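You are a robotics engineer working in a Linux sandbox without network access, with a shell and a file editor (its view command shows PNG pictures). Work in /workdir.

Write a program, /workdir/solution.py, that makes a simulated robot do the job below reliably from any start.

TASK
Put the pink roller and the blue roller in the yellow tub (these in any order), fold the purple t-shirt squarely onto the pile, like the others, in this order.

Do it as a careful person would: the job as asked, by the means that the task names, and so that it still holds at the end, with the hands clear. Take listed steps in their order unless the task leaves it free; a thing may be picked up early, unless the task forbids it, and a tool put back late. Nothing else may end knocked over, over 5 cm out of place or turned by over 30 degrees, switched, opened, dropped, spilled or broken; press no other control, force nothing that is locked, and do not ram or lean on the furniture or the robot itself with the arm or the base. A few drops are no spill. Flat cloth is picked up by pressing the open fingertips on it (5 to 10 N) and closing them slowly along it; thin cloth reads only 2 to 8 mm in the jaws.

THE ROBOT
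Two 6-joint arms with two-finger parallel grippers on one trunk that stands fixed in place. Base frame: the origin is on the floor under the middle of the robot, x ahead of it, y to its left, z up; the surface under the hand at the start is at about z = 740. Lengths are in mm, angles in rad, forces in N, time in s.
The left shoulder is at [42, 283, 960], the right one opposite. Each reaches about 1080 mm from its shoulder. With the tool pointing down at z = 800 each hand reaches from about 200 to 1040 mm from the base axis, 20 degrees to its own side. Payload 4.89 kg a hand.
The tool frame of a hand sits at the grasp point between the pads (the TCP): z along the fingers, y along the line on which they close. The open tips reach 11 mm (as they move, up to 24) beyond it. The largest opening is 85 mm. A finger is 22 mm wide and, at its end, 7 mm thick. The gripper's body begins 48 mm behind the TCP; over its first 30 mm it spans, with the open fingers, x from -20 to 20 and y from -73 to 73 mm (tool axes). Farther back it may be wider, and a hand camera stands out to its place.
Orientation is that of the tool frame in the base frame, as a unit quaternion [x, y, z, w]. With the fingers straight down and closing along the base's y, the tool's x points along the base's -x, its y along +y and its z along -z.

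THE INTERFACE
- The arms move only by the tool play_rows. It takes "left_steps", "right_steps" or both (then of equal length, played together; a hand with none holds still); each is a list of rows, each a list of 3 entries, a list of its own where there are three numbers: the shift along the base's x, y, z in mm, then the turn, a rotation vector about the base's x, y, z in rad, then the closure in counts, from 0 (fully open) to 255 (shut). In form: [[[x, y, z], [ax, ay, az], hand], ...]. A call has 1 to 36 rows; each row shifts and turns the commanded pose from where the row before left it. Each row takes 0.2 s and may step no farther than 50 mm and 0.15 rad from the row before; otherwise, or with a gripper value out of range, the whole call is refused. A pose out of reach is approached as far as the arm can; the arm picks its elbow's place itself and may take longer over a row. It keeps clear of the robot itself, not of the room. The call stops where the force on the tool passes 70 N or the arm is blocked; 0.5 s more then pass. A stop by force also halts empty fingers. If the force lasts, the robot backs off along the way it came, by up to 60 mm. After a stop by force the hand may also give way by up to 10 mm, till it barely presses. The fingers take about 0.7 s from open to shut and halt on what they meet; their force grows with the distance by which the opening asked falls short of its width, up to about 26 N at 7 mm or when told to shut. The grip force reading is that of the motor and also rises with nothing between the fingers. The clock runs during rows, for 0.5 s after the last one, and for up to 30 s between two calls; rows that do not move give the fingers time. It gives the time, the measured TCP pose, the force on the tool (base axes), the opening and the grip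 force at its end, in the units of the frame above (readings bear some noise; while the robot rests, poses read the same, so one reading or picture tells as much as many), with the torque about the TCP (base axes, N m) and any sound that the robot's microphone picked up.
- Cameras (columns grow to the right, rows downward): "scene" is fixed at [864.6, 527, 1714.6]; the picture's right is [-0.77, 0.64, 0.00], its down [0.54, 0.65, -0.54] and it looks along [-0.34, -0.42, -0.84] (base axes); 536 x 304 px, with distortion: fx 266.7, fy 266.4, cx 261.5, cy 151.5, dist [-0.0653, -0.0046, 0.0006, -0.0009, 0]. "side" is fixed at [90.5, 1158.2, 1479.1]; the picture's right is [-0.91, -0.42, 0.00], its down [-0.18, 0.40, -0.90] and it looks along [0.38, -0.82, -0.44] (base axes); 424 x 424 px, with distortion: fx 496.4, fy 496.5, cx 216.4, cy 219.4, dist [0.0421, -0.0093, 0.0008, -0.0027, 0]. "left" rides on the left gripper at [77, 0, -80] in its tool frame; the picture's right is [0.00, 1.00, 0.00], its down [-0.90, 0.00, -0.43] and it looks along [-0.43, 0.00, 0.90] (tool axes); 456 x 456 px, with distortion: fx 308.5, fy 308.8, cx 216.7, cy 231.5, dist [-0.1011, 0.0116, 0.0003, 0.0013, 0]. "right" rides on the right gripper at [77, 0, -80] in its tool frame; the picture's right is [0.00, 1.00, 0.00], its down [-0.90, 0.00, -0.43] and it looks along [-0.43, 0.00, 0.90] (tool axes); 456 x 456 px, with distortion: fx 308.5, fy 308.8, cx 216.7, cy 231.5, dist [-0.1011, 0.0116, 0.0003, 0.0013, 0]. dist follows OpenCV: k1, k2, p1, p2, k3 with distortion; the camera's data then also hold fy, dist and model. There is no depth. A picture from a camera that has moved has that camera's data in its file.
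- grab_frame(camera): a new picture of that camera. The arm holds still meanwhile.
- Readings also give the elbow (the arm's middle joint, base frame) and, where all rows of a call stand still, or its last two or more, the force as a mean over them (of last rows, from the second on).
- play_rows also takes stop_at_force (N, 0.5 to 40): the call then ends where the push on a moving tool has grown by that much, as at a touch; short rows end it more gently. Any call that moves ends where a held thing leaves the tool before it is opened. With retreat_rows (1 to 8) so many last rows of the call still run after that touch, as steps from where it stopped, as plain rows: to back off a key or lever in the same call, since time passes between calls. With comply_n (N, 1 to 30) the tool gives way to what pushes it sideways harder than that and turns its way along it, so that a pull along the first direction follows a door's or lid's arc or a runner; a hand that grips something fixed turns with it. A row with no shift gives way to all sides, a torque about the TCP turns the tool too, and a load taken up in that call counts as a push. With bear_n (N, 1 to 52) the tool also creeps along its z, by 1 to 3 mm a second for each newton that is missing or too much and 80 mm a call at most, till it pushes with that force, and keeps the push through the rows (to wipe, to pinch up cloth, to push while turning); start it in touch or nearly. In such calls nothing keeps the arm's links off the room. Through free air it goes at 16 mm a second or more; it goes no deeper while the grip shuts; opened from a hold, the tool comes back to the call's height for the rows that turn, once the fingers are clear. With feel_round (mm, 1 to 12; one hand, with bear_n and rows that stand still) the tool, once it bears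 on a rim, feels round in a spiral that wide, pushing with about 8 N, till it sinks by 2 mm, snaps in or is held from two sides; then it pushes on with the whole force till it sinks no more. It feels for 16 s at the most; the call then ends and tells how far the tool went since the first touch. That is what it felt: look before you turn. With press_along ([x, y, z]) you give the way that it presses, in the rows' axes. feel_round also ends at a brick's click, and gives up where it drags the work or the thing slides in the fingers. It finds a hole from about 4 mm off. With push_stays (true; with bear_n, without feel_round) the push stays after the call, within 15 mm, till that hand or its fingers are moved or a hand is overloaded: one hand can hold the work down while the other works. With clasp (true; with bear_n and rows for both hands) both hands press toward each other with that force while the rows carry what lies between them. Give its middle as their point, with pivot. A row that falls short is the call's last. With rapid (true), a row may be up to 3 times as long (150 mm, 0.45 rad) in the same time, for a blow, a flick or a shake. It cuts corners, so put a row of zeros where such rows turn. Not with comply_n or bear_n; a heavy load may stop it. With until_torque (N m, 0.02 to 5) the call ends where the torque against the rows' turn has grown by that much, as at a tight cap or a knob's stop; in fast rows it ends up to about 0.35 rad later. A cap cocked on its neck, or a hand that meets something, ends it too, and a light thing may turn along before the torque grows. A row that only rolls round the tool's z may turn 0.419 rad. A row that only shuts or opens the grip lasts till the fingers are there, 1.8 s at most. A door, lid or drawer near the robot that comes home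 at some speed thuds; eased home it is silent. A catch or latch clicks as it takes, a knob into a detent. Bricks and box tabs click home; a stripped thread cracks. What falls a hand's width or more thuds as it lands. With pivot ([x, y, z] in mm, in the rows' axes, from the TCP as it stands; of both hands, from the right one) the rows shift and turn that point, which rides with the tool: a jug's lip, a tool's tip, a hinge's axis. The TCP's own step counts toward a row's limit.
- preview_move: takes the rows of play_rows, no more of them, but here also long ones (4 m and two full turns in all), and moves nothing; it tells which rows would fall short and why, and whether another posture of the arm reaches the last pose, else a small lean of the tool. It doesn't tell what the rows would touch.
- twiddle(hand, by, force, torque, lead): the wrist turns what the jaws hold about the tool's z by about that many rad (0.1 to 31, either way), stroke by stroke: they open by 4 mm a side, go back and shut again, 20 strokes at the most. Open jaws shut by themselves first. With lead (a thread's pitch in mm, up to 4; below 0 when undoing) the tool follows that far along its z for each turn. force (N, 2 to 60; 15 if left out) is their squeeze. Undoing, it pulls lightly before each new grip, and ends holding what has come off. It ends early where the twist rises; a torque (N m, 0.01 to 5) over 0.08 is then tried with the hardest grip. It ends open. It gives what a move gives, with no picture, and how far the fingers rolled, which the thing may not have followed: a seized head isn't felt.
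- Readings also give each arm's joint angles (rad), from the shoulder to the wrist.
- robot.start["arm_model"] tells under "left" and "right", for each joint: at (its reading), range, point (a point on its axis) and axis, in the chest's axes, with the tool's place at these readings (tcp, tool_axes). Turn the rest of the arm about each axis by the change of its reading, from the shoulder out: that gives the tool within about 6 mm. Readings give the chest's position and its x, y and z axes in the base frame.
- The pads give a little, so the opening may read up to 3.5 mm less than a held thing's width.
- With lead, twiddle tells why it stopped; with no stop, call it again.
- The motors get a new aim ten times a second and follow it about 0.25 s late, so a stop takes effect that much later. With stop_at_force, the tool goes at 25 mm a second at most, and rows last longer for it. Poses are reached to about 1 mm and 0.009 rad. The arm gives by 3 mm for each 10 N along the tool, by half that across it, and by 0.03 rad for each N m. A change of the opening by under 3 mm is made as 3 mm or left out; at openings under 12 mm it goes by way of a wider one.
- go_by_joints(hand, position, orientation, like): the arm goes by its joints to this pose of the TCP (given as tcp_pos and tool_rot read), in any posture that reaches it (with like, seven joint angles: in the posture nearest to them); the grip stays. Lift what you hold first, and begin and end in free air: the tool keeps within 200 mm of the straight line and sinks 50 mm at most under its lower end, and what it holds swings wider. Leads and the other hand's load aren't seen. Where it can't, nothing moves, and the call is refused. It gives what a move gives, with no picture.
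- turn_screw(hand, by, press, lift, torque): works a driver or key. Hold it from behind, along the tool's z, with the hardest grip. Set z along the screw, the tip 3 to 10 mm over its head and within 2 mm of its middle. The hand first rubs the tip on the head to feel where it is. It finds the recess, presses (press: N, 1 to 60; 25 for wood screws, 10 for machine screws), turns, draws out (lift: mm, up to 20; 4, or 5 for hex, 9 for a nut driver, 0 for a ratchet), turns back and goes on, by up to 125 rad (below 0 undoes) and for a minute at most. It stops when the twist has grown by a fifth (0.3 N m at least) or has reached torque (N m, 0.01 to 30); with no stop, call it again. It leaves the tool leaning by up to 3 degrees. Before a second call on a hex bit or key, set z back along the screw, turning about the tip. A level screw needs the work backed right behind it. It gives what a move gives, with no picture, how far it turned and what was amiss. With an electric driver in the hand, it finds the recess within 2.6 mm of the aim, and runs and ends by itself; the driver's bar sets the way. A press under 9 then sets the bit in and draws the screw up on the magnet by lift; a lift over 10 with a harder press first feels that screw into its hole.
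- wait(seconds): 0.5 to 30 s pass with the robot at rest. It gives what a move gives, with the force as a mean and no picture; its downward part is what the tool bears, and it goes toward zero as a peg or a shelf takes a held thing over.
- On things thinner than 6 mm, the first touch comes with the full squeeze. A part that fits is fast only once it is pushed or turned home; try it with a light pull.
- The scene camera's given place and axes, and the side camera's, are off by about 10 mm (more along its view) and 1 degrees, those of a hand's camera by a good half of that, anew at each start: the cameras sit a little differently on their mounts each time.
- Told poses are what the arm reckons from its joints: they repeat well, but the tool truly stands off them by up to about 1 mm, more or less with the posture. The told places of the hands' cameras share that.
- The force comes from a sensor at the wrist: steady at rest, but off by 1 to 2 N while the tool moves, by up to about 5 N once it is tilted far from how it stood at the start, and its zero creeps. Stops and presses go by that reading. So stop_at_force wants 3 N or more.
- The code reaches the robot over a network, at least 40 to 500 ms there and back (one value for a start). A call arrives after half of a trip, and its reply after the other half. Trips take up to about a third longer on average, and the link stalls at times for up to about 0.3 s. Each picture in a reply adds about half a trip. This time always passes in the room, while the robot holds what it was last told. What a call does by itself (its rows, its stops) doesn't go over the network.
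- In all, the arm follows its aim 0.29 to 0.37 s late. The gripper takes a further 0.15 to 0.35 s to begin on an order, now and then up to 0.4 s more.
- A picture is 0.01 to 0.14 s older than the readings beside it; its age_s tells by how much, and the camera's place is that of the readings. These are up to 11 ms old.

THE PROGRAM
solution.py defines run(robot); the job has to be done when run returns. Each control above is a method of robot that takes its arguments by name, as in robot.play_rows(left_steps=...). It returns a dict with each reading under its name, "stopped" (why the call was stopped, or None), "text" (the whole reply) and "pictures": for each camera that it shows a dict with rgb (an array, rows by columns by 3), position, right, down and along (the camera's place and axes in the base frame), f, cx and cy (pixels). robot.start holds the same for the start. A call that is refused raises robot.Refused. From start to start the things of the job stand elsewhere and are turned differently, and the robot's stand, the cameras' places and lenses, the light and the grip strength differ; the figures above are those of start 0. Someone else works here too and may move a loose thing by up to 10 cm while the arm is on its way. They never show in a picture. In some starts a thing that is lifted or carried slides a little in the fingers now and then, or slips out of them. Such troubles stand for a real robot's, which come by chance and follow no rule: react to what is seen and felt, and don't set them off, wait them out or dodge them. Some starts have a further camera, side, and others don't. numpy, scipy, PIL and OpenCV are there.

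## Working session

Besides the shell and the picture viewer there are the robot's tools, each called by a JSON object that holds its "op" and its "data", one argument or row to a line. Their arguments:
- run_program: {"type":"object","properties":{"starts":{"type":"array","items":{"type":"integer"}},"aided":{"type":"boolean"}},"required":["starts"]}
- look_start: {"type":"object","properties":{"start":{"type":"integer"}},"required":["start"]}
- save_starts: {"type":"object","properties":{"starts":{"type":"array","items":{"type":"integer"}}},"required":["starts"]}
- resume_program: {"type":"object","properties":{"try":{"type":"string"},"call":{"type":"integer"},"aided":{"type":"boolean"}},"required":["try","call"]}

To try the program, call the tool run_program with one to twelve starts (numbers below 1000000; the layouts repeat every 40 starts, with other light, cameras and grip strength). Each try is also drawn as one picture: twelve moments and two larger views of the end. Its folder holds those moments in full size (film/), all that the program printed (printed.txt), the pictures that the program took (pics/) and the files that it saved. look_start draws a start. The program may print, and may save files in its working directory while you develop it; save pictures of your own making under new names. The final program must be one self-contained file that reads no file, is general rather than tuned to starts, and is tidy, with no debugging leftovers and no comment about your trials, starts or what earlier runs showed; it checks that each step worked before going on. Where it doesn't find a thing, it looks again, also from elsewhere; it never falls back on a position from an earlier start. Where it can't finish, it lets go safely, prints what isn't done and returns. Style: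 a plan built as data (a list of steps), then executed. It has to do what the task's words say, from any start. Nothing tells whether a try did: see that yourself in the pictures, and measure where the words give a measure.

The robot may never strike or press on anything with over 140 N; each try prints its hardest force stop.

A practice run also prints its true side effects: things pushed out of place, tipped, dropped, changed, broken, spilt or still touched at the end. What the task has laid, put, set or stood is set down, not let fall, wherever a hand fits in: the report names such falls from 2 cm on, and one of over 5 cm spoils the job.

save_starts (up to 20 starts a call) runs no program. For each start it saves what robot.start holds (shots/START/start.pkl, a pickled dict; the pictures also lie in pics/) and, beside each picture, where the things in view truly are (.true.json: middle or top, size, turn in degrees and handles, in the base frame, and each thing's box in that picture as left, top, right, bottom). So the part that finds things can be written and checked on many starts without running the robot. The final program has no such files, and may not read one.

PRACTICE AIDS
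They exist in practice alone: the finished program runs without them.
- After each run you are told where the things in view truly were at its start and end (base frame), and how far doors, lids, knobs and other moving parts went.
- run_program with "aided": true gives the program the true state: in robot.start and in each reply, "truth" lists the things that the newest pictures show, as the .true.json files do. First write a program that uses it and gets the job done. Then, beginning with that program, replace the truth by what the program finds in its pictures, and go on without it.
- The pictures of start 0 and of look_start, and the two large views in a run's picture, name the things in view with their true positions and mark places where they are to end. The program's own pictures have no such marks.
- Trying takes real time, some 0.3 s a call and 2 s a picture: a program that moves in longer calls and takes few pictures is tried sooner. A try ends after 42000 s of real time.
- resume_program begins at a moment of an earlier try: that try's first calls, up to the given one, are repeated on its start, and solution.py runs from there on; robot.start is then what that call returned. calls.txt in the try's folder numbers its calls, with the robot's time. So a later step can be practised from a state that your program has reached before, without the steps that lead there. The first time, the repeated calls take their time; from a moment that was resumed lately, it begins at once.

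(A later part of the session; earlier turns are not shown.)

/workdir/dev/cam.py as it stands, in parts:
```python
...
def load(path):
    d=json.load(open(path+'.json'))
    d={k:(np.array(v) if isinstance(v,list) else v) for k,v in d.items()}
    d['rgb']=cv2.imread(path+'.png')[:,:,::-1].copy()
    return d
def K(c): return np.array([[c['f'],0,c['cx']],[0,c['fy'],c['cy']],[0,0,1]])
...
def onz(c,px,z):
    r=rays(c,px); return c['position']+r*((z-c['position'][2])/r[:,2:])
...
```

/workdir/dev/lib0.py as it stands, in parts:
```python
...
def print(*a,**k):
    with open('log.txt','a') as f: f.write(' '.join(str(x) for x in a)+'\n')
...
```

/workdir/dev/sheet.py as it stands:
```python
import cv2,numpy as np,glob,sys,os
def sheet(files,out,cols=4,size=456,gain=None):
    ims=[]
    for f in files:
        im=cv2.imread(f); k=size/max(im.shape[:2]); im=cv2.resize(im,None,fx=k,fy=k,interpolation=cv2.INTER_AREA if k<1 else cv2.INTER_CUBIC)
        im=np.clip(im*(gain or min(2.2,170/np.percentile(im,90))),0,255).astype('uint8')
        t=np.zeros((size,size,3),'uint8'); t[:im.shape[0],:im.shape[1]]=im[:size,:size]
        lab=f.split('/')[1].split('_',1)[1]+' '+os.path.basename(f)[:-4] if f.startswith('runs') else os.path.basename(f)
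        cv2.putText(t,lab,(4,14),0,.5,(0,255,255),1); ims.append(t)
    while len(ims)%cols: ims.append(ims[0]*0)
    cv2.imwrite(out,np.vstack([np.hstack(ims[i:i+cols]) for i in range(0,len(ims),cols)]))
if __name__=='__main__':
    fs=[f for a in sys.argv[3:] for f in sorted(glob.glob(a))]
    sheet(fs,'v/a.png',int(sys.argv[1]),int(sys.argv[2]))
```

{"op": "run_program", "data": {
  "starts": [1,4,7,12,17,19,21,27,31,34,37,39],
  "aided": true
}}

```text
start 1: the program ran to its end; ended at 18 s after 15 calls; force stops 0; side effects: none; picture: runs/015_start1/film.png
truly, at the start (base frame, mm): pink roller middle [640.0, -169.0, 756.0], turned 160.0 degrees; roller tub top [548.0, -436.0, 744.0], turned -114.0 degrees; blue roller middle [638.0, -284.0, 756.0], turned -143.0 degrees; purple pyjama t-shirt middle [804.0, 383.0, 770.0], its own corners (two of the hem, then the upper outer ends) [[903.0, 331.0, 746.0], [749.0, 291.0, 746.0], [788.0, 324.0, 759.0], [876.0, 422.0, 745.0]], the middle of its top edge [726.0, 394.0, 745.0], 22% lying open; yellow tub middle [548.0, -436.0, 765.0], turned -114.0 degrees
truly, at the end (base frame, mm): pink roller middle [640.0, -169.0, 756.0], turned 160.0 degrees; roller tub top [548.0, -436.0, 744.0], turned -114.0 degrees; blue roller middle [638.0, -284.0, 756.0], turned -143.0 degrees; purple pyjama t-shirt middle [804.0, 383.0, 770.0], its own corners (two of the hem, then the upper outer ends) [[903.0, 331.0, 746.0], [749.0, 291.0, 746.0], [788.0, 324.0, 759.0], [876.0, 422.0, 745.0]], the middle of its top edge [726.0, 394.0, 745.0], 22% lying open; white laundry basket middle [806.0, 364.0, 770.0], turned 6.0 degrees; yellow tub middle [548.0, -436.0, 765.0], turned -114.0 degrees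; folded pink t-shirt middle [828.0, -531.0, 771.0], turned -89.0 degrees; white globe bulb middle [688.0, 614.0, 777.0], turned 90.0 degrees; folded green t-shirt middle [836.0, -526.0, 750.0], turned -91.0 degrees; white globe bulb middle [768.0, 614.0, 777.0], turned 90.0 degrees

start 4: the program ran to its end; ended at 28 s after 51 calls; force stops 0; side effects: none; picture: runs/015_start4/film.png
truly, at the start (base frame, mm): pink roller middle [361.0, -221.0, 756.0], turned 16.0 degrees; blue roller middle [341.0, -334.0, 756.0], turned -32.0 degrees; purple pyjama t-shirt middle [594.0, 336.0, 770.0], its own corners (two of the hem, then the upper outer ends) [[684.0, 269.0, 746.0], [526.0, 253.0, 746.0], [569.0, 280.0, 759.0], [672.0, 363.0, 745.0]], the middle of its top edge [520.0, 359.0, 745.0], 22% lying open; folded pink t-shirt middle [578.0, -581.0, 771.0], turned -89.0 degrees; folded green t-shirt middle [586.0, -576.0, 750.0], turned -91.0 degrees; white laundry basket middle [593.0, 317.0, 770.0], turned -4.0 degrees; yellow tub middle [369.0, -515.0, 765.0], turned -88.0 degrees
truly, at the end (base frame, mm): pink roller middle [361.0, -221.0, 756.0], turned 16.0 degrees; roller tub top [369.0, -515.0, 744.0], turned -88.0 degrees; blue roller middle [341.0, -334.0, 756.0], turned -32.0 degrees; purple pyjama t-shirt middle [594.0, 336.0, 770.0], its own corners (two of the hem, then the upper outer ends) [[684.0, 269.0, 746.0], [526.0, 253.0, 746.0], [569.0, 280.0, 759.0], [672.0, 363.0, 745.0]], the middle of its top edge [520.0, 359.0, 745.0], 22% lying open; white laundry basket middle [593.0, 317.0, 770.0], turned -4.0 degrees; white globe bulb middle [518.0, 564.0, 777.0], turned 90.0 degrees; white globe bulb middle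 [438.0, 564.0, 777.0], turned 90.0 degrees; white globe bulb middle [598.0, 564.0, 777.0], turned 90.0 degrees; yellow tub middle [369.0, -515.0, 765.0], turned -88.0 degrees; folded pink t-shirt middle [578.0, -581.0, 771.0], turned -89.0 degrees; white globe bulb middle [518.0, 630.0, 777.0], turned 90.0 degrees; white globe bulb middle [438.0, 630.0, 777.0], turned 90.0 degrees; folded green t-shirt middle [586.0, -576.0, 750.0], turned -91.0 degrees; grey bulb tray middle [518.0, 597.0, 751.0], turned -90.0 degrees; white globe bulb middle [598.0, 630.0, 777.0], turned 90.0 degrees

start 7: the program ran to its end; ended at 19 s after 15 calls; force stops 0; side effects: none; picture: runs/015_start7/film.png
truly, at the start (base frame, mm): pink roller middle [754.0, -177.0, 756.0], turned 164.0 degrees; roller tub top [667.0, -381.0, 744.0], turned -89.0 degrees; blue roller middle [645.0, -191.0, 756.0], turned 5.0 degrees; purple pyjama t-shirt middle [905.0, 433.0, 770.0], its own corners (two of the hem, then the upper outer ends) [[999.0, 373.0, 746.0], [843.0, 345.0, 746.0], [885.0, 375.0, 759.0], [980.0, 466.0, 745.0]], the middle of its top edge [828.0, 450.0, 745.0], 22% lying open; yellow tub middle [667.0, -381.0, 765.0], turned -89.0 degrees; white laundry basket middle [906.0, 414.0, 770.0], turned 1.0 degrees; white globe bulb middle [738.0, 664.0, 777.0], turned 90.0 degrees
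truly, at the end (base frame, mm): pink roller middle [754.0, -177.0, 756.0], turned 164.0 degrees; roller tub top [667.0, -381.0, 744.0], turned -89.0 degrees; blue roller middle [645.0, -191.0, 756.0], turned 5.0 degrees; purple pyjama t-shirt middle [905.0, 433.0, 770.0], its own corners (two of the hem, then the upper outer ends) [[999.0, 373.0, 746.0], [843.0, 345.0, 746.0], [885.0, 375.0, 759.0], [980.0, 466.0, 745.0]], the middle of its top edge [828.0, 450.0, 745.0], 22% lying open; yellow tub middle [667.0, -381.0, 765.0], turned -89.0 degrees; folded pink t-shirt middle [878.0, -481.0, 771.0], turned -89.0 degrees; white laundry basket middle [906.0, 414.0, 770.0], turned 1.0 degrees; folded green t-shirt middle [886.0, -476.0, 750.0], turned -91.0 degrees

start 12: the program ran to its end; ended at 14 s after 15 calls; force stops 0; side effects: none; picture: runs/015_start12/film.png
truly, at the start (base frame, mm): pink roller middle [590.0, -207.0, 756.0], turned -7.0 degrees; roller tub top [462.0, -394.0, 744.0], turned -106.0 degrees; blue roller middle [503.0, -179.0, 756.0], turned 170.0 degrees; purple pyjama t-shirt middle [760.0, 370.0, 770.0], its own corners (two of the hem, then the upper outer ends) [[826.0, 280.0, 746.0], [670.0, 310.0, 746.0], [720.0, 323.0, 759.0], [842.0, 373.0, 745.0]], the middle of its top edge [695.0, 414.0, 745.0], 22% lying open; white laundry basket middle [753.0, 352.0, 770.0], turned -20.0 degrees; folded pink t-shirt middle [728.0, -531.0, 771.0], turned -89.0 degrees; yellow tub middle [462.0, -394.0, 765.0], turned -106.0 degrees; folded green t-shirt middle [736.0, -526.0, 750.0], turned -91.0 degrees
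truly, at the end (base frame, mm): pink roller middle [590.0, -207.0, 756.0], turned -7.0 degrees; roller tub top [462.0, -394.0, 744.0], turned -106.0 degrees; blue roller middle [503.0, -179.0, 756.0], turned 170.0 degrees; purple pyjama t-shirt middle [760.0, 370.0, 770.0], its own corners (two of the hem, then the upper outer ends) [[826.0, 280.0, 746.0], [670.0, 310.0, 746.0], [720.0, 323.0, 759.0], [842.0, 373.0, 745.0]], the middle of its top edge [695.0, 414.0, 745.0], 22% lying open; yellow tub middle [462.0, -394.0, 765.0], turned -106.0 degrees; white laundry basket middle [753.0, 352.0, 770.0], turned -20.0 degrees; folded pink t-shirt middle [728.0, -531.0, 771.0], turned -89.0 degrees; white globe bulb middle [588.0, 614.0, 777.0], turned 90.0 degrees; folded green t-shirt middle [736.0, -526.0, 750.0], turned -91.0 degrees; white globe bulb middle [668.0, 614.0, 777.0], turned 90.0 degrees

start 17: the program ran to its end; ended at 17 s after 51 calls; force stops 0; side effects: none; picture: runs/015_start17/film.png
truly, at the start (base frame, mm): pink roller middle [452.0, -235.0, 756.0], turned 172.0 degrees; roller tub top [353.0, -483.0, 744.0], turned -94.0 degrees; blue roller middle [366.0, -293.0, 756.0], turned -27.0 degrees; purple pyjama t-shirt middle [573.0, 316.0, 770.0], its own corners (two of the hem, then the upper outer ends) [[678.0, 277.0, 746.0], [531.0, 217.0, 746.0], [565.0, 255.0, 759.0], [640.0, 364.0, 745.0]], the middle of its top edge [495.0, 317.0, 745.0], 22% lying open; white laundry basket middle [578.0, 298.0, 770.0], turned 13.0 degrees; yellow tub middle [353.0, -483.0, 765.0], turned -94.0 degrees; folded pink t-shirt middle [578.0, -581.0, 771.0], turned -89.0 degrees; folded green t-shirt middle [586.0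, -576.0, 750.0], turned -91.0 degrees
truly, at the end (base frame, mm): pink roller middle [452.0, -235.0, 756.0], turned 172.0 degrees; roller tub top [353.0, -483.0, 744.0], turned -94.0 degrees; blue roller middle [366.0, -293.0, 756.0], turned -27.0 degrees; purple pyjama t-shirt middle [573.0, 316.0, 770.0], its own corners (two of the hem, then the upper outer ends) [[678.0, 277.0, 746.0], [531.0, 217.0, 746.0], [565.0, 255.0, 759.0], [640.0, 364.0, 745.0]], the middle of its top edge [495.0, 317.0, 745.0], 22% lying open; white laundry basket middle [578.0, 298.0, 770.0], turned 13.0 degrees; white globe bulb middle [438.0, 564.0, 777.0], turned 90.0 degrees; yellow tub middle [353.0, -483.0, 765.0], turned -94.0 degrees; white globe bulb middle [518.0, 564.0, 777.0], turned 90.0 degrees; white globe bulb middle [598.0, 564.0, 777.0], turned 90.0 degrees; folded pink t-shirt middle [578.0, -581.0, 771.0], turned -89.0 degrees; white globe bulb middle [438.0, 630.0, 777.0], turned 90.0 degrees; white globe bulb middle [518.0, 630.0, 777.0], turned 90.0 degrees; folded green t-shirt middle [586.0, -576.0, 750.0], turned -91.0 degrees; grey bulb tray middle [518.0, 597.0, 751.0], turned -90.0 degrees

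start 19: the program ran to its end; ended at 19 s after 15 calls; force stops 0; side effects: none; picture: runs/015_start19/film.png
truly, at the start (base frame, mm): pink roller middle [789.0, -246.0, 756.0], turned 28.0 degrees; roller tub top [686.0, -475.0, 744.0], turned -62.0 degrees; blue roller middle [713.0, -175.0, 756.0], turned 27.0 degrees; purple pyjama t-shirt middle [924.0, 385.0, 770.0], its own corners (two of the hem, then the upper outer ends) [[1019.0, 326.0, 746.0], [864.0, 296.0, 746.0], [905.0, 326.0, 759.0], [999.0, 418.0, 745.0]], the middle of its top edge [848.0, 401.0, 745.0], 22% lying open; white laundry basket middle [925.0, 366.0, 770.0], turned 2.0 degrees; yellow tub middle [686.0, -475.0, 765.0], turned -62.0 degrees
truly, at the end (base frame, mm): pink roller middle [789.0, -246.0, 756.0], turned 28.0 degrees; roller tub top [686.0, -475.0, 744.0], turned -62.0 degrees; blue roller middle [713.0, -175.0, 756.0], turned 27.0 degrees; purple pyjama t-shirt middle [924.0, 385.0, 770.0], its own corners (two of the hem, then the upper outer ends) [[1019.0, 326.0, 746.0], [864.0, 296.0, 746.0], [905.0, 326.0, 759.0], [999.0, 418.0, 745.0]], the middle of its top edge [848.0, 401.0, 745.0], 22% lying open; white laundry basket middle [925.0, 366.0, 770.0], turned 2.0 degrees; yellow tub middle [686.0, -475.0, 765.0], turned -62.0 degrees; folded pink t-shirt middle [928.0, -531.0, 771.0], turned -89.0 degrees; folded green t-shirt middle [936.0, -526.0, 750.0], turned -91.0 degrees; white globe bulb middle [788.0, 614.0, 777.0], turned 90.0 degrees; white globe bulb middle [868.0, 614.0, 777.0], turned 90.0 degrees; white globe bulb middle [948.0, 614.0, 777.0], turned 90.0 degrees

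start 21: the program ran to its end; ended at 20 s after 51 calls; force stops 0; side effects: none; picture: runs/015_start21/film.png
truly, at the start (base frame, mm): pink roller middle [484.0, -149.0, 756.0], turned -166.0 degrees; roller tub top [376.0, -348.0, 744.0], turned -81.0 degrees; blue roller middle [476.0, -69.0, 756.0], turned 101.0 degrees; purple pyjama t-shirt middle [611.0, 468.0, 770.0], its own corners (two of the hem, then the upper outer ends) [[721.0, 451.0, 746.0], [589.0, 363.0, 746.0], [615.0, 407.0, 759.0], [667.0, 528.0, 745.0]], the middle of its top edge [534.0, 454.0, 745.0], 22% lying open; white laundry basket middle [619.0, 451.0, 770.0], turned 24.0 degrees; folded pink t-shirt middle [628.0, -431.0, 771.0], turned -89.0 degrees; folded green t-shirt middle [636.0, -426.0, 750.0], turned -91.0 degrees
truly, at the end (base frame, mm): pink roller middle [484.0, -149.0, 756.0], turned -166.0 degrees; roller tub top [376.0, -348.0, 744.0], turned -81.0 degrees; blue roller middle [476.0, -69.0, 756.0], turned 101.0 degrees; purple pyjama t-shirt middle [611.0, 468.0, 770.0], its own corners (two of the hem, then the upper outer ends) [[721.0, 451.0, 746.0], [589.0, 363.0, 746.0], [615.0, 407.0, 759.0], [667.0, 528.0, 745.0]], the middle of its top edge [534.0, 454.0, 745.0], 22% lying open; yellow tub middle [376.0, -348.0, 765.0], turned -81.0 degrees; folded pink t-shirt middle [628.0, -431.0, 771.0], turned -89.0 degrees; white laundry basket middle [619.0, 451.0, 770.0], turned 24.0 degrees; folded green t-shirt middle [636.0, -426.0, 750.0], turned -91.0 degrees

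start 27: the program ran to its end; ended at 17 s after 15 calls; force stops 0; side effects: none; picture: runs/015_start27/film.png
truly, at the start (base frame, mm): pink roller middle [702.0, -270.0, 756.0], turned 174.0 degrees; roller tub top [682.0, -600.0, 744.0], turned -81.0 degrees; blue roller middle [748.0, -358.0, 756.0], turned 158.0 degrees; purple pyjama t-shirt middle [911.0, 274.0, 770.0], its own corners (two of the hem, then the upper outer ends) [[981.0, 187.0, 746.0], [824.0, 210.0, 746.0], [873.0, 225.0, 759.0], [993.0, 281.0, 745.0]], the middle of its top edge [844.0, 314.0, 745.0], 22% lying open; yellow tub middle [682.0, -600.0, 765.0], turned -81.0 degrees
truly, at the end (base frame, mm): pink roller middle [702.0, -270.0, 756.0], turned 174.0 degrees; roller tub top [682.0, -600.0, 744.0], turned -81.0 degrees; blue roller middle [748.0, -358.0, 756.0], turned 158.0 degrees; purple pyjama t-shirt middle [911.0, 274.0, 770.0], its own corners (two of the hem, then the upper outer ends) [[981.0, 187.0, 746.0], [824.0, 210.0, 746.0], [873.0, 225.0, 759.0], [993.0, 281.0, 745.0]], the middle of its top edge [844.0, 314.0, 745.0], 22% lying open; white globe bulb middle [788.0, 514.0, 777.0], turned 90.0 degrees; white laundry basket middle [905.0, 256.0, 770.0], turned -17.0 degrees; white globe bulb middle [868.0, 514.0, 777.0], turned 90.0 degrees; white globe bulb middle [948.0, 514.0, 777.0], turned 90.0 degrees; white globe bulb middle [788.0, 580.0, 777.0], turned 90.0 degrees; white globe bulb middle [868.0, 580.0, 777.0], turned 90.0 degrees; grey bulb tray middle [868.0, 547.0, 751.0], turned -90.0 degrees; white globe bulb middle [948.0, 580.0, 777.0], turned 90.0 degrees

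start 31: the program ran to its end; ended at 14 s after 15 calls; force stops 0; side effects: none; picture: runs/015_start31/film.png
truly, at the start (base frame, mm): pink roller middle [642.0, -224.0, 756.0], turned 8.0 degrees; roller tub top [601.0, -536.0, 744.0], turned -68.0 degrees; blue roller middle [728.0, -357.0, 756.0], turned 149.0 degrees; purple pyjama t-shirt middle [881.0, 332.0, 770.0], its own corners (two of the hem, then the upper outer ends) [[987.0, 297.0, 746.0], [843.0, 231.0, 746.0], [875.0, 270.0, 759.0], [945.0, 382.0, 745.0]], the middle of its top edge [802.0, 329.0, 745.0], 22% lying open; yellow tub middle [601.0, -536.0, 765.0], turned -68.0 degrees; folded pink t-shirt middle [878.0, -580.0, 771.0], turned -89.0 degrees; white laundry basket middle [886.0, 314.0, 770.0], turned 16.0 degrees; folded green t-shirt middle [887.0, -576.0, 750.0], turned -91.0 degrees
truly, at the end (base frame, mm): pink roller middle [642.0, -224.0, 756.0], turned 8.0 degrees; roller tub top [601.0, -536.0, 744.0], turned -68.0 degrees; blue roller middle [728.0, -357.0, 756.0], turned 149.0 degrees; purple pyjama t-shirt middle [881.0, 332.0, 770.0], its own corners (two of the hem, then the upper outer ends) [[987.0, 297.0, 746.0], [843.0, 231.0, 746.0], [875.0, 270.0, 759.0], [945.0, 382.0, 745.0]], the middle of its top edge [802.0, 329.0, 745.0], 22% lying open; white laundry basket middle [886.0, 314.0, 770.0], turned 16.0 degrees; white globe bulb middle [738.0, 564.0, 777.0], turned 90.0 degrees; white globe bulb middle [818.0, 564.0, 777.0], turned 90.0 degrees; yellow tub middle [601.0, -536.0, 765.0], turned -68.0 degrees; white globe bulb middle [898.0, 564.0, 777.0], turned 90.0 degrees; white globe bulb middle [738.0, 630.0, 777.0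], turned 90.0 degrees; folded pink t-shirt middle [878.0, -580.0, 771.0], turned -89.0 degrees; white globe bulb middle [818.0, 630.0, 777.0], turned 90.0 degrees

start 34: the program ran to its end; ended at 28 s after 51 calls; force stops 0; side effects: none; picture: runs/015_start34/film.png
truly, at the start (base frame, mm): pink roller middle [535.0, -377.0, 756.0], turned 11.0 degrees; roller tub top [407.0, -627.0, 744.0], turned -102.0 degrees; blue roller middle [466.0, -380.0, 756.0], turned -145.0 degrees; purple pyjama t-shirt middle [718.0, 260.0, 770.0], its own corners (two of the hem, then the upper outer ends) [[813.0, 200.0, 746.0], [657.0, 171.0, 746.0], [698.0, 201.0, 759.0], [793.0, 293.0, 745.0]], the middle of its top edge [641.0, 276.0, 745.0], 22% lying open; yellow tub middle [407.0, -627.0, 765.0], turned -102.0 degrees; white laundry basket middle [718.0, 241.0, 770.0], turned 2.0 degrees; folded pink t-shirt middle [678.0, -681.0, 771.0], turned -89.0 degrees; folded green t-shirt middle [687.0, -676.0, 750.0], turned -91.0 degrees
truly, at the end (base frame, mm): pink roller middle [535.0, -377.0, 756.0], turned 11.0 degrees; roller tub top [407.0, -627.0, 744.0], turned -102.0 degrees; blue roller middle [466.0, -380.0, 756.0], turned -145.0 degrees; purple pyjama t-shirt middle [718.0, 260.0, 770.0], its own corners (two of the hem, then the upper outer ends) [[813.0, 200.0, 746.0], [657.0, 171.0, 746.0], [698.0, 201.0, 759.0], [793.0, 293.0, 745.0]], the middle of its top edge [641.0, 276.0, 745.0], 22% lying open; white globe bulb middle [538.0, 464.0, 777.0], turned 90.0 degrees; white globe bulb middle [618.0, 464.0, 777.0], turned 90.0 degrees; white globe bulb middle [538.0, 530.0, 777.0], turned 90.0 degrees; white globe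 bulb middle [698.0, 464.0, 777.0], turned 90.0 degrees; white globe bulb middle [618.0, 530.0, 777.0], turned 90.0 degrees; grey bulb tray middle [618.0, 497.0, 751.0], turned -90.0 degrees; white laundry basket middle [718.0, 241.0, 770.0], turned 2.0 degrees; white globe bulb middle [698.0, 530.0, 777.0], turned 90.0 degrees

start 37: the program ran to its end; ended at 19 s after 15 calls; force stops 0; side effects: none; picture: runs/015_start37/film.png
truly, at the start (base frame, mm): pink roller middle [700.0, -100.0, 756.0], turned 41.0 degrees; roller tub top [589.0, -359.0, 744.0], turned -76.0 degrees; blue roller middle [634.0, -109.0, 756.0], turned 148.0 degrees; purple pyjama t-shirt middle [781.0, 507.0, 770.0], its own corners (two of the hem, then the upper outer ends) [[873.0, 444.0, 746.0], [717.0, 421.0, 746.0], [759.0, 450.0, 759.0], [858.0, 537.0, 745.0]], the middle of its top edge [706.0, 527.0, 745.0], 22% lying open; white laundry basket middle [781.0, 488.0, 770.0], turned -1.0 degrees; yellow tub middle [589.0, -359.0, 765.0], turned -76.0 degrees; white globe bulb middle [688.0, 714.0, 777.0], turned 90.0 degrees; white globe bulb middle [768.0, 714.0, 777.0], turned 90.0 degrees; white globe bulb middle [848.0, 714.0, 777.0], turned 90.0 degrees; grey bulb tray middle [768.0, 747.0, 751.0], turned -90.0 degrees; folded pink t-shirt middle [828.0, -431.0, 771.0], turned -89.0 degrees; folded green t-shirt middle [836.0, -426.0, 750.0], turned -91.0 degrees
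truly, at the end (base frame, mm): pink roller middle [700.0, -100.0, 756.0], turned 41.0 degrees; roller tub top [589.0, -359.0, 744.0], turned -76.0 degrees; blue roller middle [634.0, -109.0, 756.0], turned 148.0 degrees; purple pyjama t-shirt middle [781.0, 507.0, 770.0], its own corners (two of the hem, then the upper outer ends) [[873.0, 444.0, 746.0], [717.0, 421.0, 746.0], [759.0, 450.0, 759.0], [858.0, 537.0, 745.0]], the middle of its top edge [706.0, 527.0, 745.0], 22% lying open; folded pink t-shirt middle [828.0, -431.0, 771.0], turned -89.0 degrees; yellow tub middle [589.0, -359.0, 765.0], turned -76.0 degrees; folded green t-shirt middle [836.0, -426.0, 750.0], turned -91.0 degrees; white laundry basket middle [781.0, 488.0, 770.0], turned -1.0 degrees

start 39: the program ran to its end; ended at 16 s after 15 calls; force stops 0; side effects: none; picture: runs/015_start39/film.png
truly, at the start (base frame, mm): pink roller middle [740.0, -180.0, 756.0], turned 6.0 degrees; roller tub top [692.0, -434.0, 744.0], turned -104.0 degrees; blue roller middle [712.0, -261.0, 756.0], turned 30.0 degrees; purple pyjama t-shirt middle [910.0, 365.0, 770.0], its own corners (two of the hem, then the upper outer ends) [[1020.0, 342.0, 746.0], [884.0, 261.0, 746.0], [912.0, 304.0, 759.0], [969.0, 422.0, 745.0]], the middle of its top edge [833.0, 354.0, 745.0], 22% lying open; yellow tub middle [692.0, -434.0, 765.0], turned -104.0 degrees
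truly, at the end (base frame, mm): pink roller middle [740.0, -180.0, 756.0], turned 6.0 degrees; roller tub top [692.0, -434.0, 744.0], turned -104.0 degrees; blue roller middle [712.0, -261.0, 756.0], turned 30.0 degrees; purple pyjama t-shirt middle [910.0, 365.0, 770.0], its own corners (two of the hem, then the upper outer ends) [[1020.0, 342.0, 746.0], [884.0, 261.0, 746.0], [912.0, 304.0, 759.0], [969.0, 422.0, 745.0]], the middle of its top edge [833.0, 354.0, 745.0], 22% lying open; white laundry basket middle [918.0, 348.0, 770.0], turned 22.0 degrees; yellow tub middle [692.0, -434.0, 765.0], turned -104.0 degrees; folded pink t-shirt middle [928.0, -531.0, 771.0], turned -89.0 degrees; folded green t-shirt middle [936.0, -526.0, 750.0], turned -91.0 degrees; white globe bulb middle [788.0, 614.0, 777.0], turned 90.0 degrees; white globe bulb middle [868.0, 614.0, 777.0], turned 90.0 degrees; white globe bulb middle [948.0, 614.0, 777.0], turned 90.0 degrees
```

```bash
cd /workdir; grep -v -e TRUTH -e picture runs/015_start17/log.txt | cut -c1-150 | sed -n '1,42p' | awk 'NR<=5 || NR%3==0'; grep -h -e reach -e stopped runs/015_*/log.txt | grep -v '^[23]' | cut -c1-170 | head; tail -1 runs/015_start17/log.txt | cut -c1-1500; python3 dev/sheet.py 6 310 'runs/015_start27/pics/*[t].png' 'runs/015_start21/pics/*[t].png'
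```

```text
#1 t=1.2 rows=3 real=1 l:[ 480.1  249.7 1150.6] F[ 0.4 -1.   1. ] o=85.2 r:[ 479.9 -330.3 1150.8] F[ 0.3  0.6 -0.5] o=85.2  
#4 t=3.8 rows=4 real=2 l:[ 622.5  299.5 1142.9] F[ 0.3 -1.1  0.6] o=85.2 r:[ 623.7 -370.3 1142.8] F[0.  0.4 0.3] o=85.2  
#7 t=7.9 rows=12 real=3 l:[ 475.   229.8 1080. ] F[-0.1 -0.4  0. ] o=85.2 r:[ 474.4 -229.7 1080.4] F[0.6 0.1 0.8] o=85.2  
#10 t=11.3 rows=12 real=2 l:[ 425.1  330.1 1000.1] F[-0.1 -0.9  0.8] o=85.2 r:[ 423.9 -328.8  999.8] F[-0.6  0.9  1.1] o=85.2  
#13 t=14.2 rows=10 real=2 l:[ 474.7  330.  1099.8] F[ 0.1 -1.6  0.4] o=85.2 r:[ 473.9 -329.6 1100. ] F[-0.4 -0.4 -0.5] o=85.2  
240 -250 0 right hand would fall short: row 2 (row 2: the arm would meet the robot's body; short by 33.0 mm and 0.0 rad; no clear posture reaches the 
240 -150 0 every row is in reach
240 0 0 every row is in reach
265 -250 0 right hand would fall short: row 2 (row 2: the arm would meet the robot's body; short by 9.0 mm and 0.0 rad; no clear posture reaches the l
265 -150 0 every row is in reach
265 0 0 every row is in reach
290 -250 0 every row is in reach
290 -150 0 every row is in reach
290 0 0 every row is in reach
320 -250 0 every row is in reach
320 -150 0 every row is in reach
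320 0 0 every row is in reach
{"left": {"at": [0.25447, 0.10681, 0.0, 1.67133, 1.77849, 1.57062, 0.25499], "range": [[-2.96706, 2.96706], [-1.65806, 1.95477], [0.0, 0.0], [0.03491,
{"left": {"at": [0.25447, 0.10681, 0.0, 1.67133, 1.77849, 1.57062, 0.25499], "range": [[-2.96706, 2.96706], [-1.65806, 1.95477], [0.0, 0.0], [0.03491, 2.86234], [-1.15192, 4.76475], [-2.96706, 2.96706], [-3.05433, 3.05433]], "point": [[60.0, 420.0, 0.0], [25.3, 286.4, 0.0], [25.3, 286.4, 0.0], [102.1, 401.8, 422.6], [473.3, 305.3, 341.8], [441.4, 182.3, 341.8], [538.2, 157.1, 241.9]], "axis": [[0.0, 0.0, -1.0], [0.2517, 0.9678, 0.0], [0.0, 0.0, 0.0], [0.2517, 0.9678, 0.0], [-0.2517, -0.9678, 0.0], [0.9678, -0.2517, 0.0003], [-0.0002, 0.0003, 1.0]], "slides": [false, false, false, false, false, false, false], "tcp": [538.2, 157.1, 99.8], "tool_axes": [[-1.0, -0.0005, -0.0002], [-0.0005, 1.0, -0.0003], [0.0002, -0.0003, -1.0]]}, "right": {"at": [0.07557, -0.06789, 0.0, 1.87989, 1.81322, 1.57202, 0.07592], "range": [[-2.96706, 2.96706], [-1.65806, 1.95477], [0.0, 0.0], [0.03491, 2.86234], [-1.15192, 4.76475], [-2.96706, 2.96706], [-3.05433, 3.05433]], "point": [[60.0, -420.0, 0.0], [49.6, -282.4, 0.0], [49.6, -282.4, 0.0], [30.8, -415.2, 424.0], [410.3, -386.4, 330.3], [400.7, -259.8, 330.3], [500.5, -252.3, 230.4]], "axis": [[0.0, 0.0, 1.0], [-0.0756, 0.9971, 0.0], [0.0, 0.0, 0.0], [-0.0756, 0.9971, 0.0], [0.0756, -0.9971, 0.0], [-0.9971, -0.0756, -0.001], [0.0011, -0.0011, -1.0]], "slides": [false, false, false, false, false, false, false], "tcp": [500.7, -252.5, 88.4], "tool_axes": [[-1.0, 0.0004, -0.0011], [0.0004, 1.0, -0.0011], [0.0011, -0.0011, -1.0]]}}
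```

View /workdir/v/a.png

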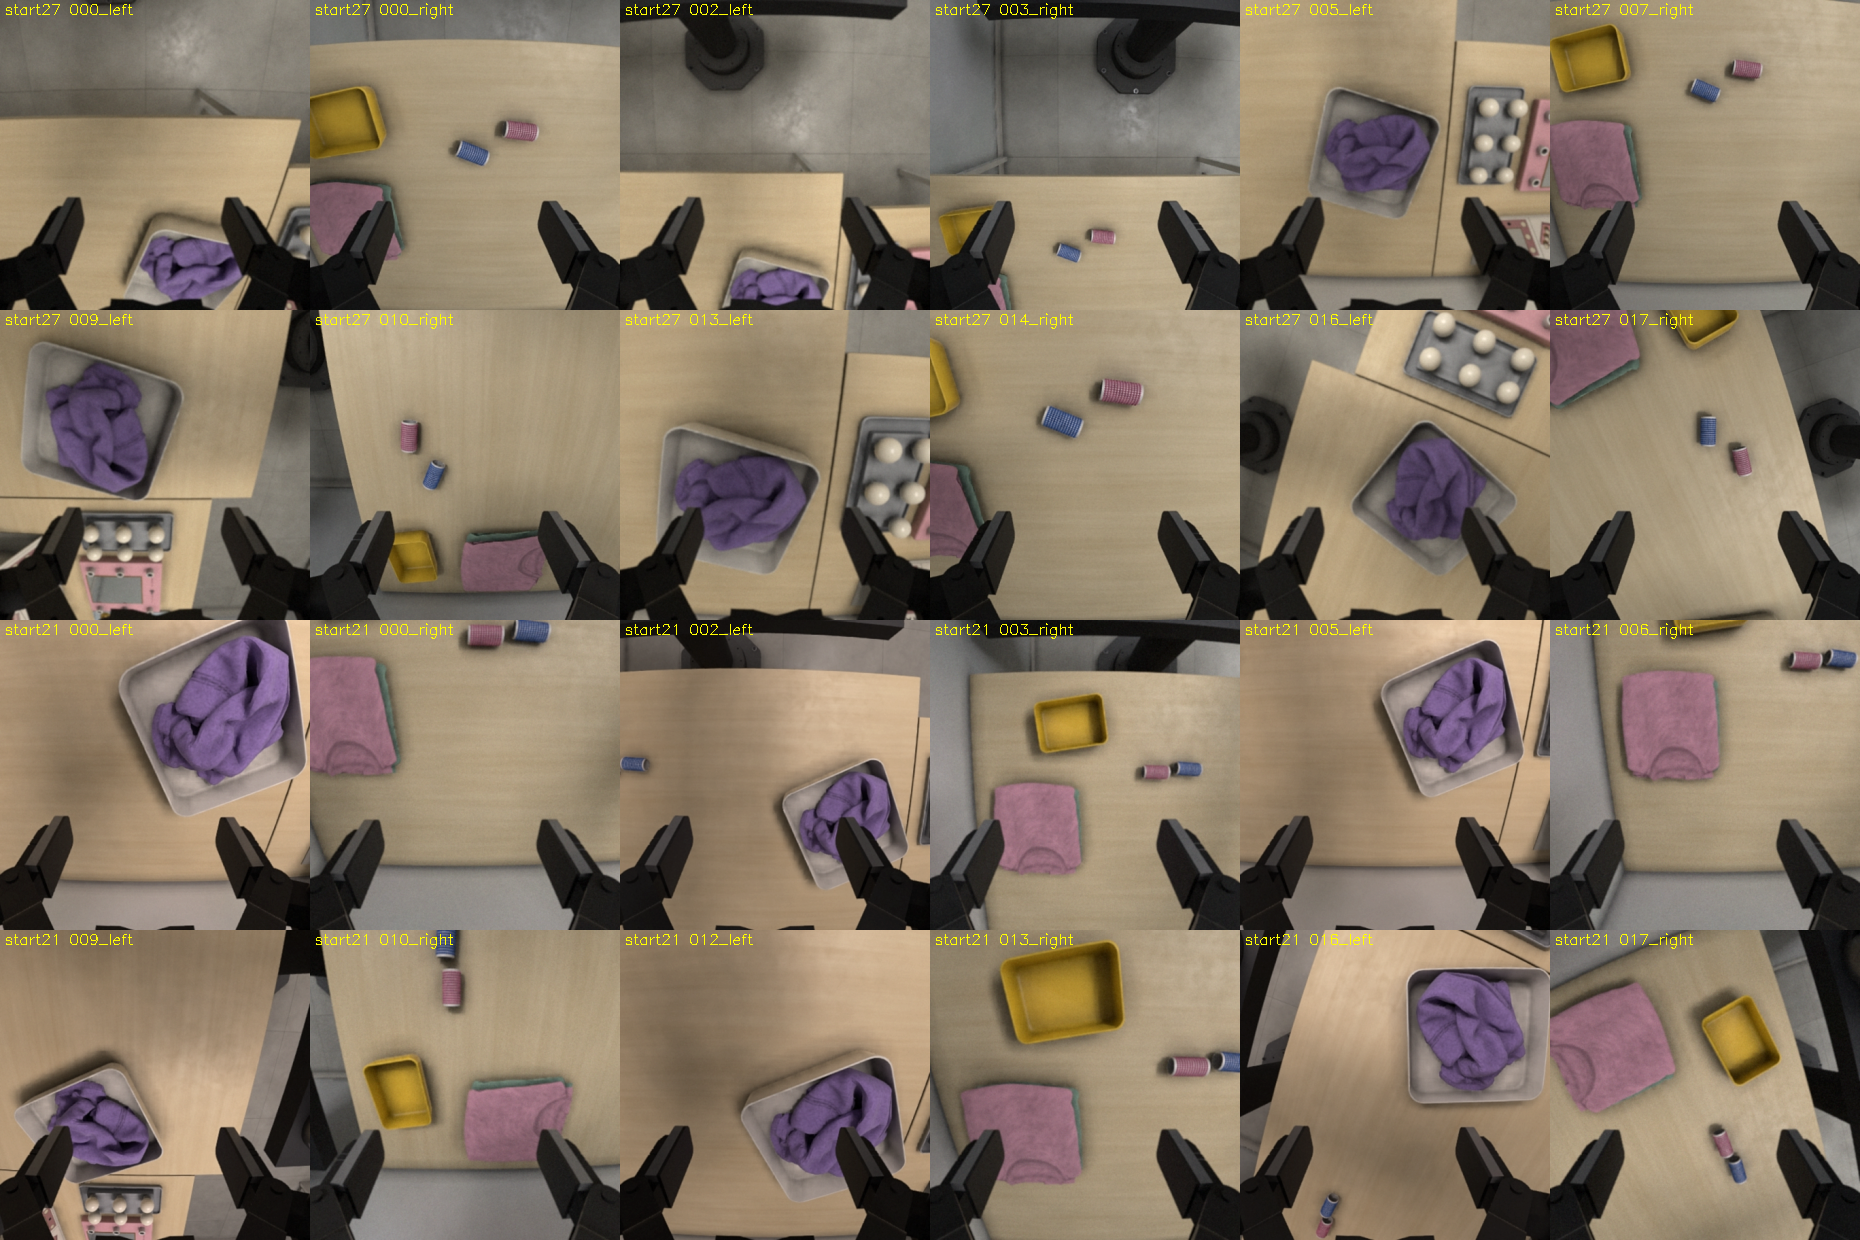

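```bash
cd /workdir && cat > dev/cal.py <<'E'
import sys,glob,json,time,itertools; sys.path.insert(0,'dev')
from cam import *
from scipy.optimize import least_squares
from scipy.spatial.transform import Rotation as Rot
from scipy import ndimage as ndi
np.set_printoptions(suppress=True,precision=1,linewidth=200)
def axes(c): return np.stack([c['right'],c['down'],c['along']],1)
def unit_rays(c,px):
    n=cv2.undistortPoints(np.array(px,float).reshape(-1,1,2),K(c),np.array(c['dist'],float)).reshape(-1,2)
    n=np.c_[n,np.ones(len(n))]; return n/np.linalg.norm(n,axis=1,keepdims=True)
def feats(c):
    g=cv2.cvtColor(c['rgb'],cv2.COLOR_RGB2GRAY); g=np.clip(g*(190/np.percentile(g,90)),0,255).astype('uint8')
    m=np.ones(g.shape,'uint8'); m[265:,:175]=0; m[265:,285:]=0; m[425:]=0
    k,d=cv2.SIFT_create(600,contrastThreshold=.012,enable_precise_upscale=True).detectAndCompute(g,m)
    return unit_rays(c,[p.pt for p in k]),d
def calibrate(cs,verbose=False):
    F=[feats(c) for c in cs]; I=[];J=[];A=[];B=[]
    for i,j in itertools.combinations(range(len(cs)),2):
        for m,n in cv2.BFMatcher().knnMatch(F[i][1],F[j][1],k=2):
            if m.distance<.8*n.distance: I.append(i);J.append(j);A.append(F[i][0][m.queryIdx]);B.append(F[j][0][m.trainIdx])
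    I,J,A,B=map(np.array,(I,J,A,B)); R=np.array([axes(c) for c in cs]); C=np.array([c['position'] for c in cs])
    def gaps(p):
        Rp=R@Rot.from_rotvec(p[3:]*.009).as_matrix(); Cp=C+R@(p[:3]*5)
        a=np.einsum('nij,nj->ni',Rp[I],A); b=np.einsum('nij,nj->ni',Rp[J],B); n=np.cross(a,b); s=np.linalg.norm(n,axis=1); d=Cp[J]-Cp[I]
        ta=(np.cross(d,b)*n).sum(1)/s**2; tb=(np.cross(d,a)*n).sum(1)/s**2
        return (d*n).sum(1)/s/np.hypot(ta,tb)*308,Cp[I,2]+ta*a[:,2],s
    e,z,s=gaps(np.zeros(6)); ok=(abs(e)<10)&(z>700)&(z<850)&(s>.1)
    p=np.zeros(6)
    for sc in(3,1.,.5):
        p=least_squares(lambda p:np.r_[gaps(p)[0][ok]/sc,p*.6],p,loss='cauchy').x
    e=gaps(p)[0]; good=ok&(abs(e)<1)
    return p,ok.sum(),good.sum()
def fix(c,p):
    R=axes(c); Rp=R@Rot.from_rotvec(p[3:]*.009).as_matrix()
    return {**c,'position':c['position']+R@(p[:3]*5),'right':Rp[:,0],'down':Rp[:,1],'along':Rp[:,2]}
def chroma(c):
    L=np.log(cv2.GaussianBlur(c['rgb'].astype('f4'),(0,0),1.0)+2)
    uv=np.dstack([L[...,0]-L[...,1],L[...,2]-L[...,1]])
    m=(uv[...,1]<-0.1)&(uv[...,1]>-0.5)&(L[...,1]>3.8)
    return uv-(np.median(uv[m],0) if m.sum()>500 else [.12,-.22]),L[...,1]
def truth(d):
    T={}
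    for l in open(d+'/log.txt'):
        if l.startswith('TRUTH'):
            for t in json.loads(l[6:]): T[t['name']]=t
    return T
if __name__=='__main__':
  for d in sorted(glob.glob('runs/015_*')):
    T=truth(d); out=d[9:]
    for h in('left','right'):
        cs=[load(f[:-4]) for f in sorted(glob.glob(f'{d}/pics/*{h}.png'))]
        t=time.time(); p,n,g=calibrate(cs); p2=calibrate(cs[1:5])[0]; out+=f' {h[0]} {p} d{np.abs(p-p2).max():.1f} {g}/{n}'
        if h=='right':
            E=[[],[]]
            for c in cs[1:]:
                uv,L=chroma(c); m=(uv[...,0]<-.12)&(uv[...,1]>.35)&(L>2.8); lab,k=ndi.label(ndi.binary_closing(m,iterations=2))
                if not k: continue
                m=lab==1+np.argmax(np.bincount(lab.ravel())[1:])
                if m.sum()<300 or m[0].any() or m[:,-1].any() or m[:,0].any(): continue
                for e,cc in zip(E,(c,fix(c,p))): e.append(onz(cc,np.argwhere(m)[:,::-1],757).mean(0)[:2]-T['blue roller']['centre'][:2])
            out+=f' raw {np.linalg.norm(E[0],axis=1)} cal {np.linalg.norm(E[1],axis=1)}'
    print(out)
E
python3 dev/cal.py
```

```text
start1 l [-0.1 -0.5  1.7  0.2  0.2  1. ] d0.2 101/153 r [-1.  -1.5 -0.6  0.  -0.9 -1. ] d1.0 74/120 raw [ 9.6 12.9 15.3  9.9 12.6] cal [3.8 1.6 3.4 2.6 1.7]
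start12 l [-0.1  0.3  0.4 -1.4 -0.6 -0.3] d0.1 210/251 r [-0.1 -0.3  0.9 -0.4 -0.1 -0.1] d1.0 127/178 raw [3.6 6.3 2.6 5.3 2.5] cal [2.6 9.  0.7 2.2 1. ]
start17 l [-0.1 -0.4  0.2 -0.3 -0.4 -0.2] d0.3 185/263 r [-0.1 -0.8 -0.2 -0.   0.1 -1. ] d1.1 144/215 raw [4.  6.7 5.1 5.4] cal [0.4 4.1 1.3 0.8]
start19 l [ 0.8 -0.5 -0.5 -1.3 -0.1  1.1] d0.2 122/167 r [-0.6  0.3 -0.7 -0.8  0.4 -1. ] d0.6 50/93 raw [10.9  6.1  5.9  4.8  5.1] cal [4.5 3.7 0.3 3.3 3.9]
start21 l [-0.1  0.2 -1.3 -0.9  1.9 -1. ] d0.6 411/497 r [-0.1  0.6  0.7  1.4 -0.7  0.6] d2.4 266/380 raw [11.5  9.6  8.6  1.8 14.1] cal [5.1 6.4 7.8 4.1 6. ]
start27 l [-0.2 -0.1 -2.2 -0.6 -0.9  0.4] d1.2 95/161 r [-1.8 -0.8 -1.1  0.8  0.2  0.4] d1.4 75/130 raw [ 8.4  8.5 11.8  7.   5.7] cal [4.1 3.7 4.7 4.4 5.8]
start31 l [ 0.5  1.4 -2.5 -0.3  1.5 -0.3] d1.5 72/120 r [-0.7 -2.4  0.3 -0.7  2.   0. ] d2.1 63/116 raw [11.6  8.2 13.6  8.7  8.9] cal [0.7 3.4 2.7 3.6 4.5]
start34 l [ 1.4  0.1 -2.   0.4 -0.2 -0.7] d0.5 167/222 r [-0.2  0.9  1.2  1.2  0.2  0.9] d1.5 88/141 raw [3.4 4.5 2.7 4.8 3.1] cal [2.4 3.2 2.2 3.7 2. ]
start37 l [-0.3 -0.  -0.2 -0.2  0.4  0.4] d0.3 161/194 r [ 0.4  0.7  1.6  0.5  0.  -0.3] d0.8 53/108 raw [1.7 4.8 1.8 4.6] cal [3.4 1.4 2.9 4.4]
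start39 l [-0.6 -0.6  1.7 -0.5 -0.7  0.2] d0.3 129/183 r [-0.1 -0.6  2.2 -1.5  0.9  0.7] d2.0 93/133 raw [1.  8.5 6.2 6.8 1.9] cal [1.6 1.5 1.7 1.5 2.4]
start4 l [-0.4  0.9  3.   1.3  0.3  2.3] d0.3 252/322 r [-0.2 -0.8  1.3 -1.  -0.2  0. ] d0.2 198/252 raw [3.8 8.2 3.7 5.5] cal [2.3 7.8 2.1 1.9]
start7 l [ 1.2 -0.6 -2.2 -1.2  0.8 -1. ] d2.0 222/267 r [-0.1 -1.4  0.5 -0.7  0.2  0.7] d1.2 63/115 raw [2.6 3.8 3.5 3.4 5.5] cal [5.9 3.2 2.  1.3 3.5]
```

```bash
cd /workdir && cat > dev/t1.py <<'E'
from cal import *
np.set_printoptions(precision=2)
def ref(c):
    L=np.log(cv2.GaussianBlur(c['rgb'].astype('f4'),(0,0),1.0)+2)
    uv=np.dstack([L[...,0]-L[...,1],L[...,2]-L[...,1]]); w=L[...,0]-L[...,2]
    m=(w>.17)&(w<.65)&(L[...,1]>3.8)&(uv[...,1]<-.05)
    return np.r_[np.median(uv[m],0),np.median(L[...,1][m]),uv[m].std(0)]
for d in sorted(glob.glob('runs/015_*')):
    o=d[9:]
    for h in('left','right'):
        R=np.array([ref(load(f[:-4])) for f in sorted(glob.glob(f'{d}/pics/*{h}.png'))]); o+=f' {R.mean(0)} ptp {np.ptp(R,axis=0)[:3]}'
    print(o)
print(np.array([ref(load(f[:-4])) for f in sorted(glob.glob('runs/01[24]*/pics/*right.png'))]))
for h in('left','right'):
    R=np.array([ref(load(f'shots/{s}/pics/000_{h}')) for s in range(40)]); print(R.min(0),R.max(0))
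E
cd /workdir && PYTHONPATH=dev python3 dev/t1.py; cat runs/015_start1/pics/002_left.json
```

```text
{"position": [430.2, 250.2, 1249.5], "right": [-0.0015, 1.0, -0.0038], "down": [0.9893, 0.0021, 0.1456], "along": [0.1456, -0.0035, -0.9893], "f": 308.5, "cx": 216.7, "cy": 231.5, "fy": 308.8, "dist": [-0.1011, 0.0116, 0.0003, 0.0013, 0], "model": "radial", "age_s": 0.044}Traceback (most recent call last):
  File "/workdir/dev/t1.py", line 1, in <module>
    from cal import *
  File "/workdir/dev/cal.py", line 2, in <module>
    from cam import *
  File "/workdir/dev/cam.py", line 1, in <module>
    import json,cv2,numpy as np
ModuleNotFoundError: No module named 'cv2'
```

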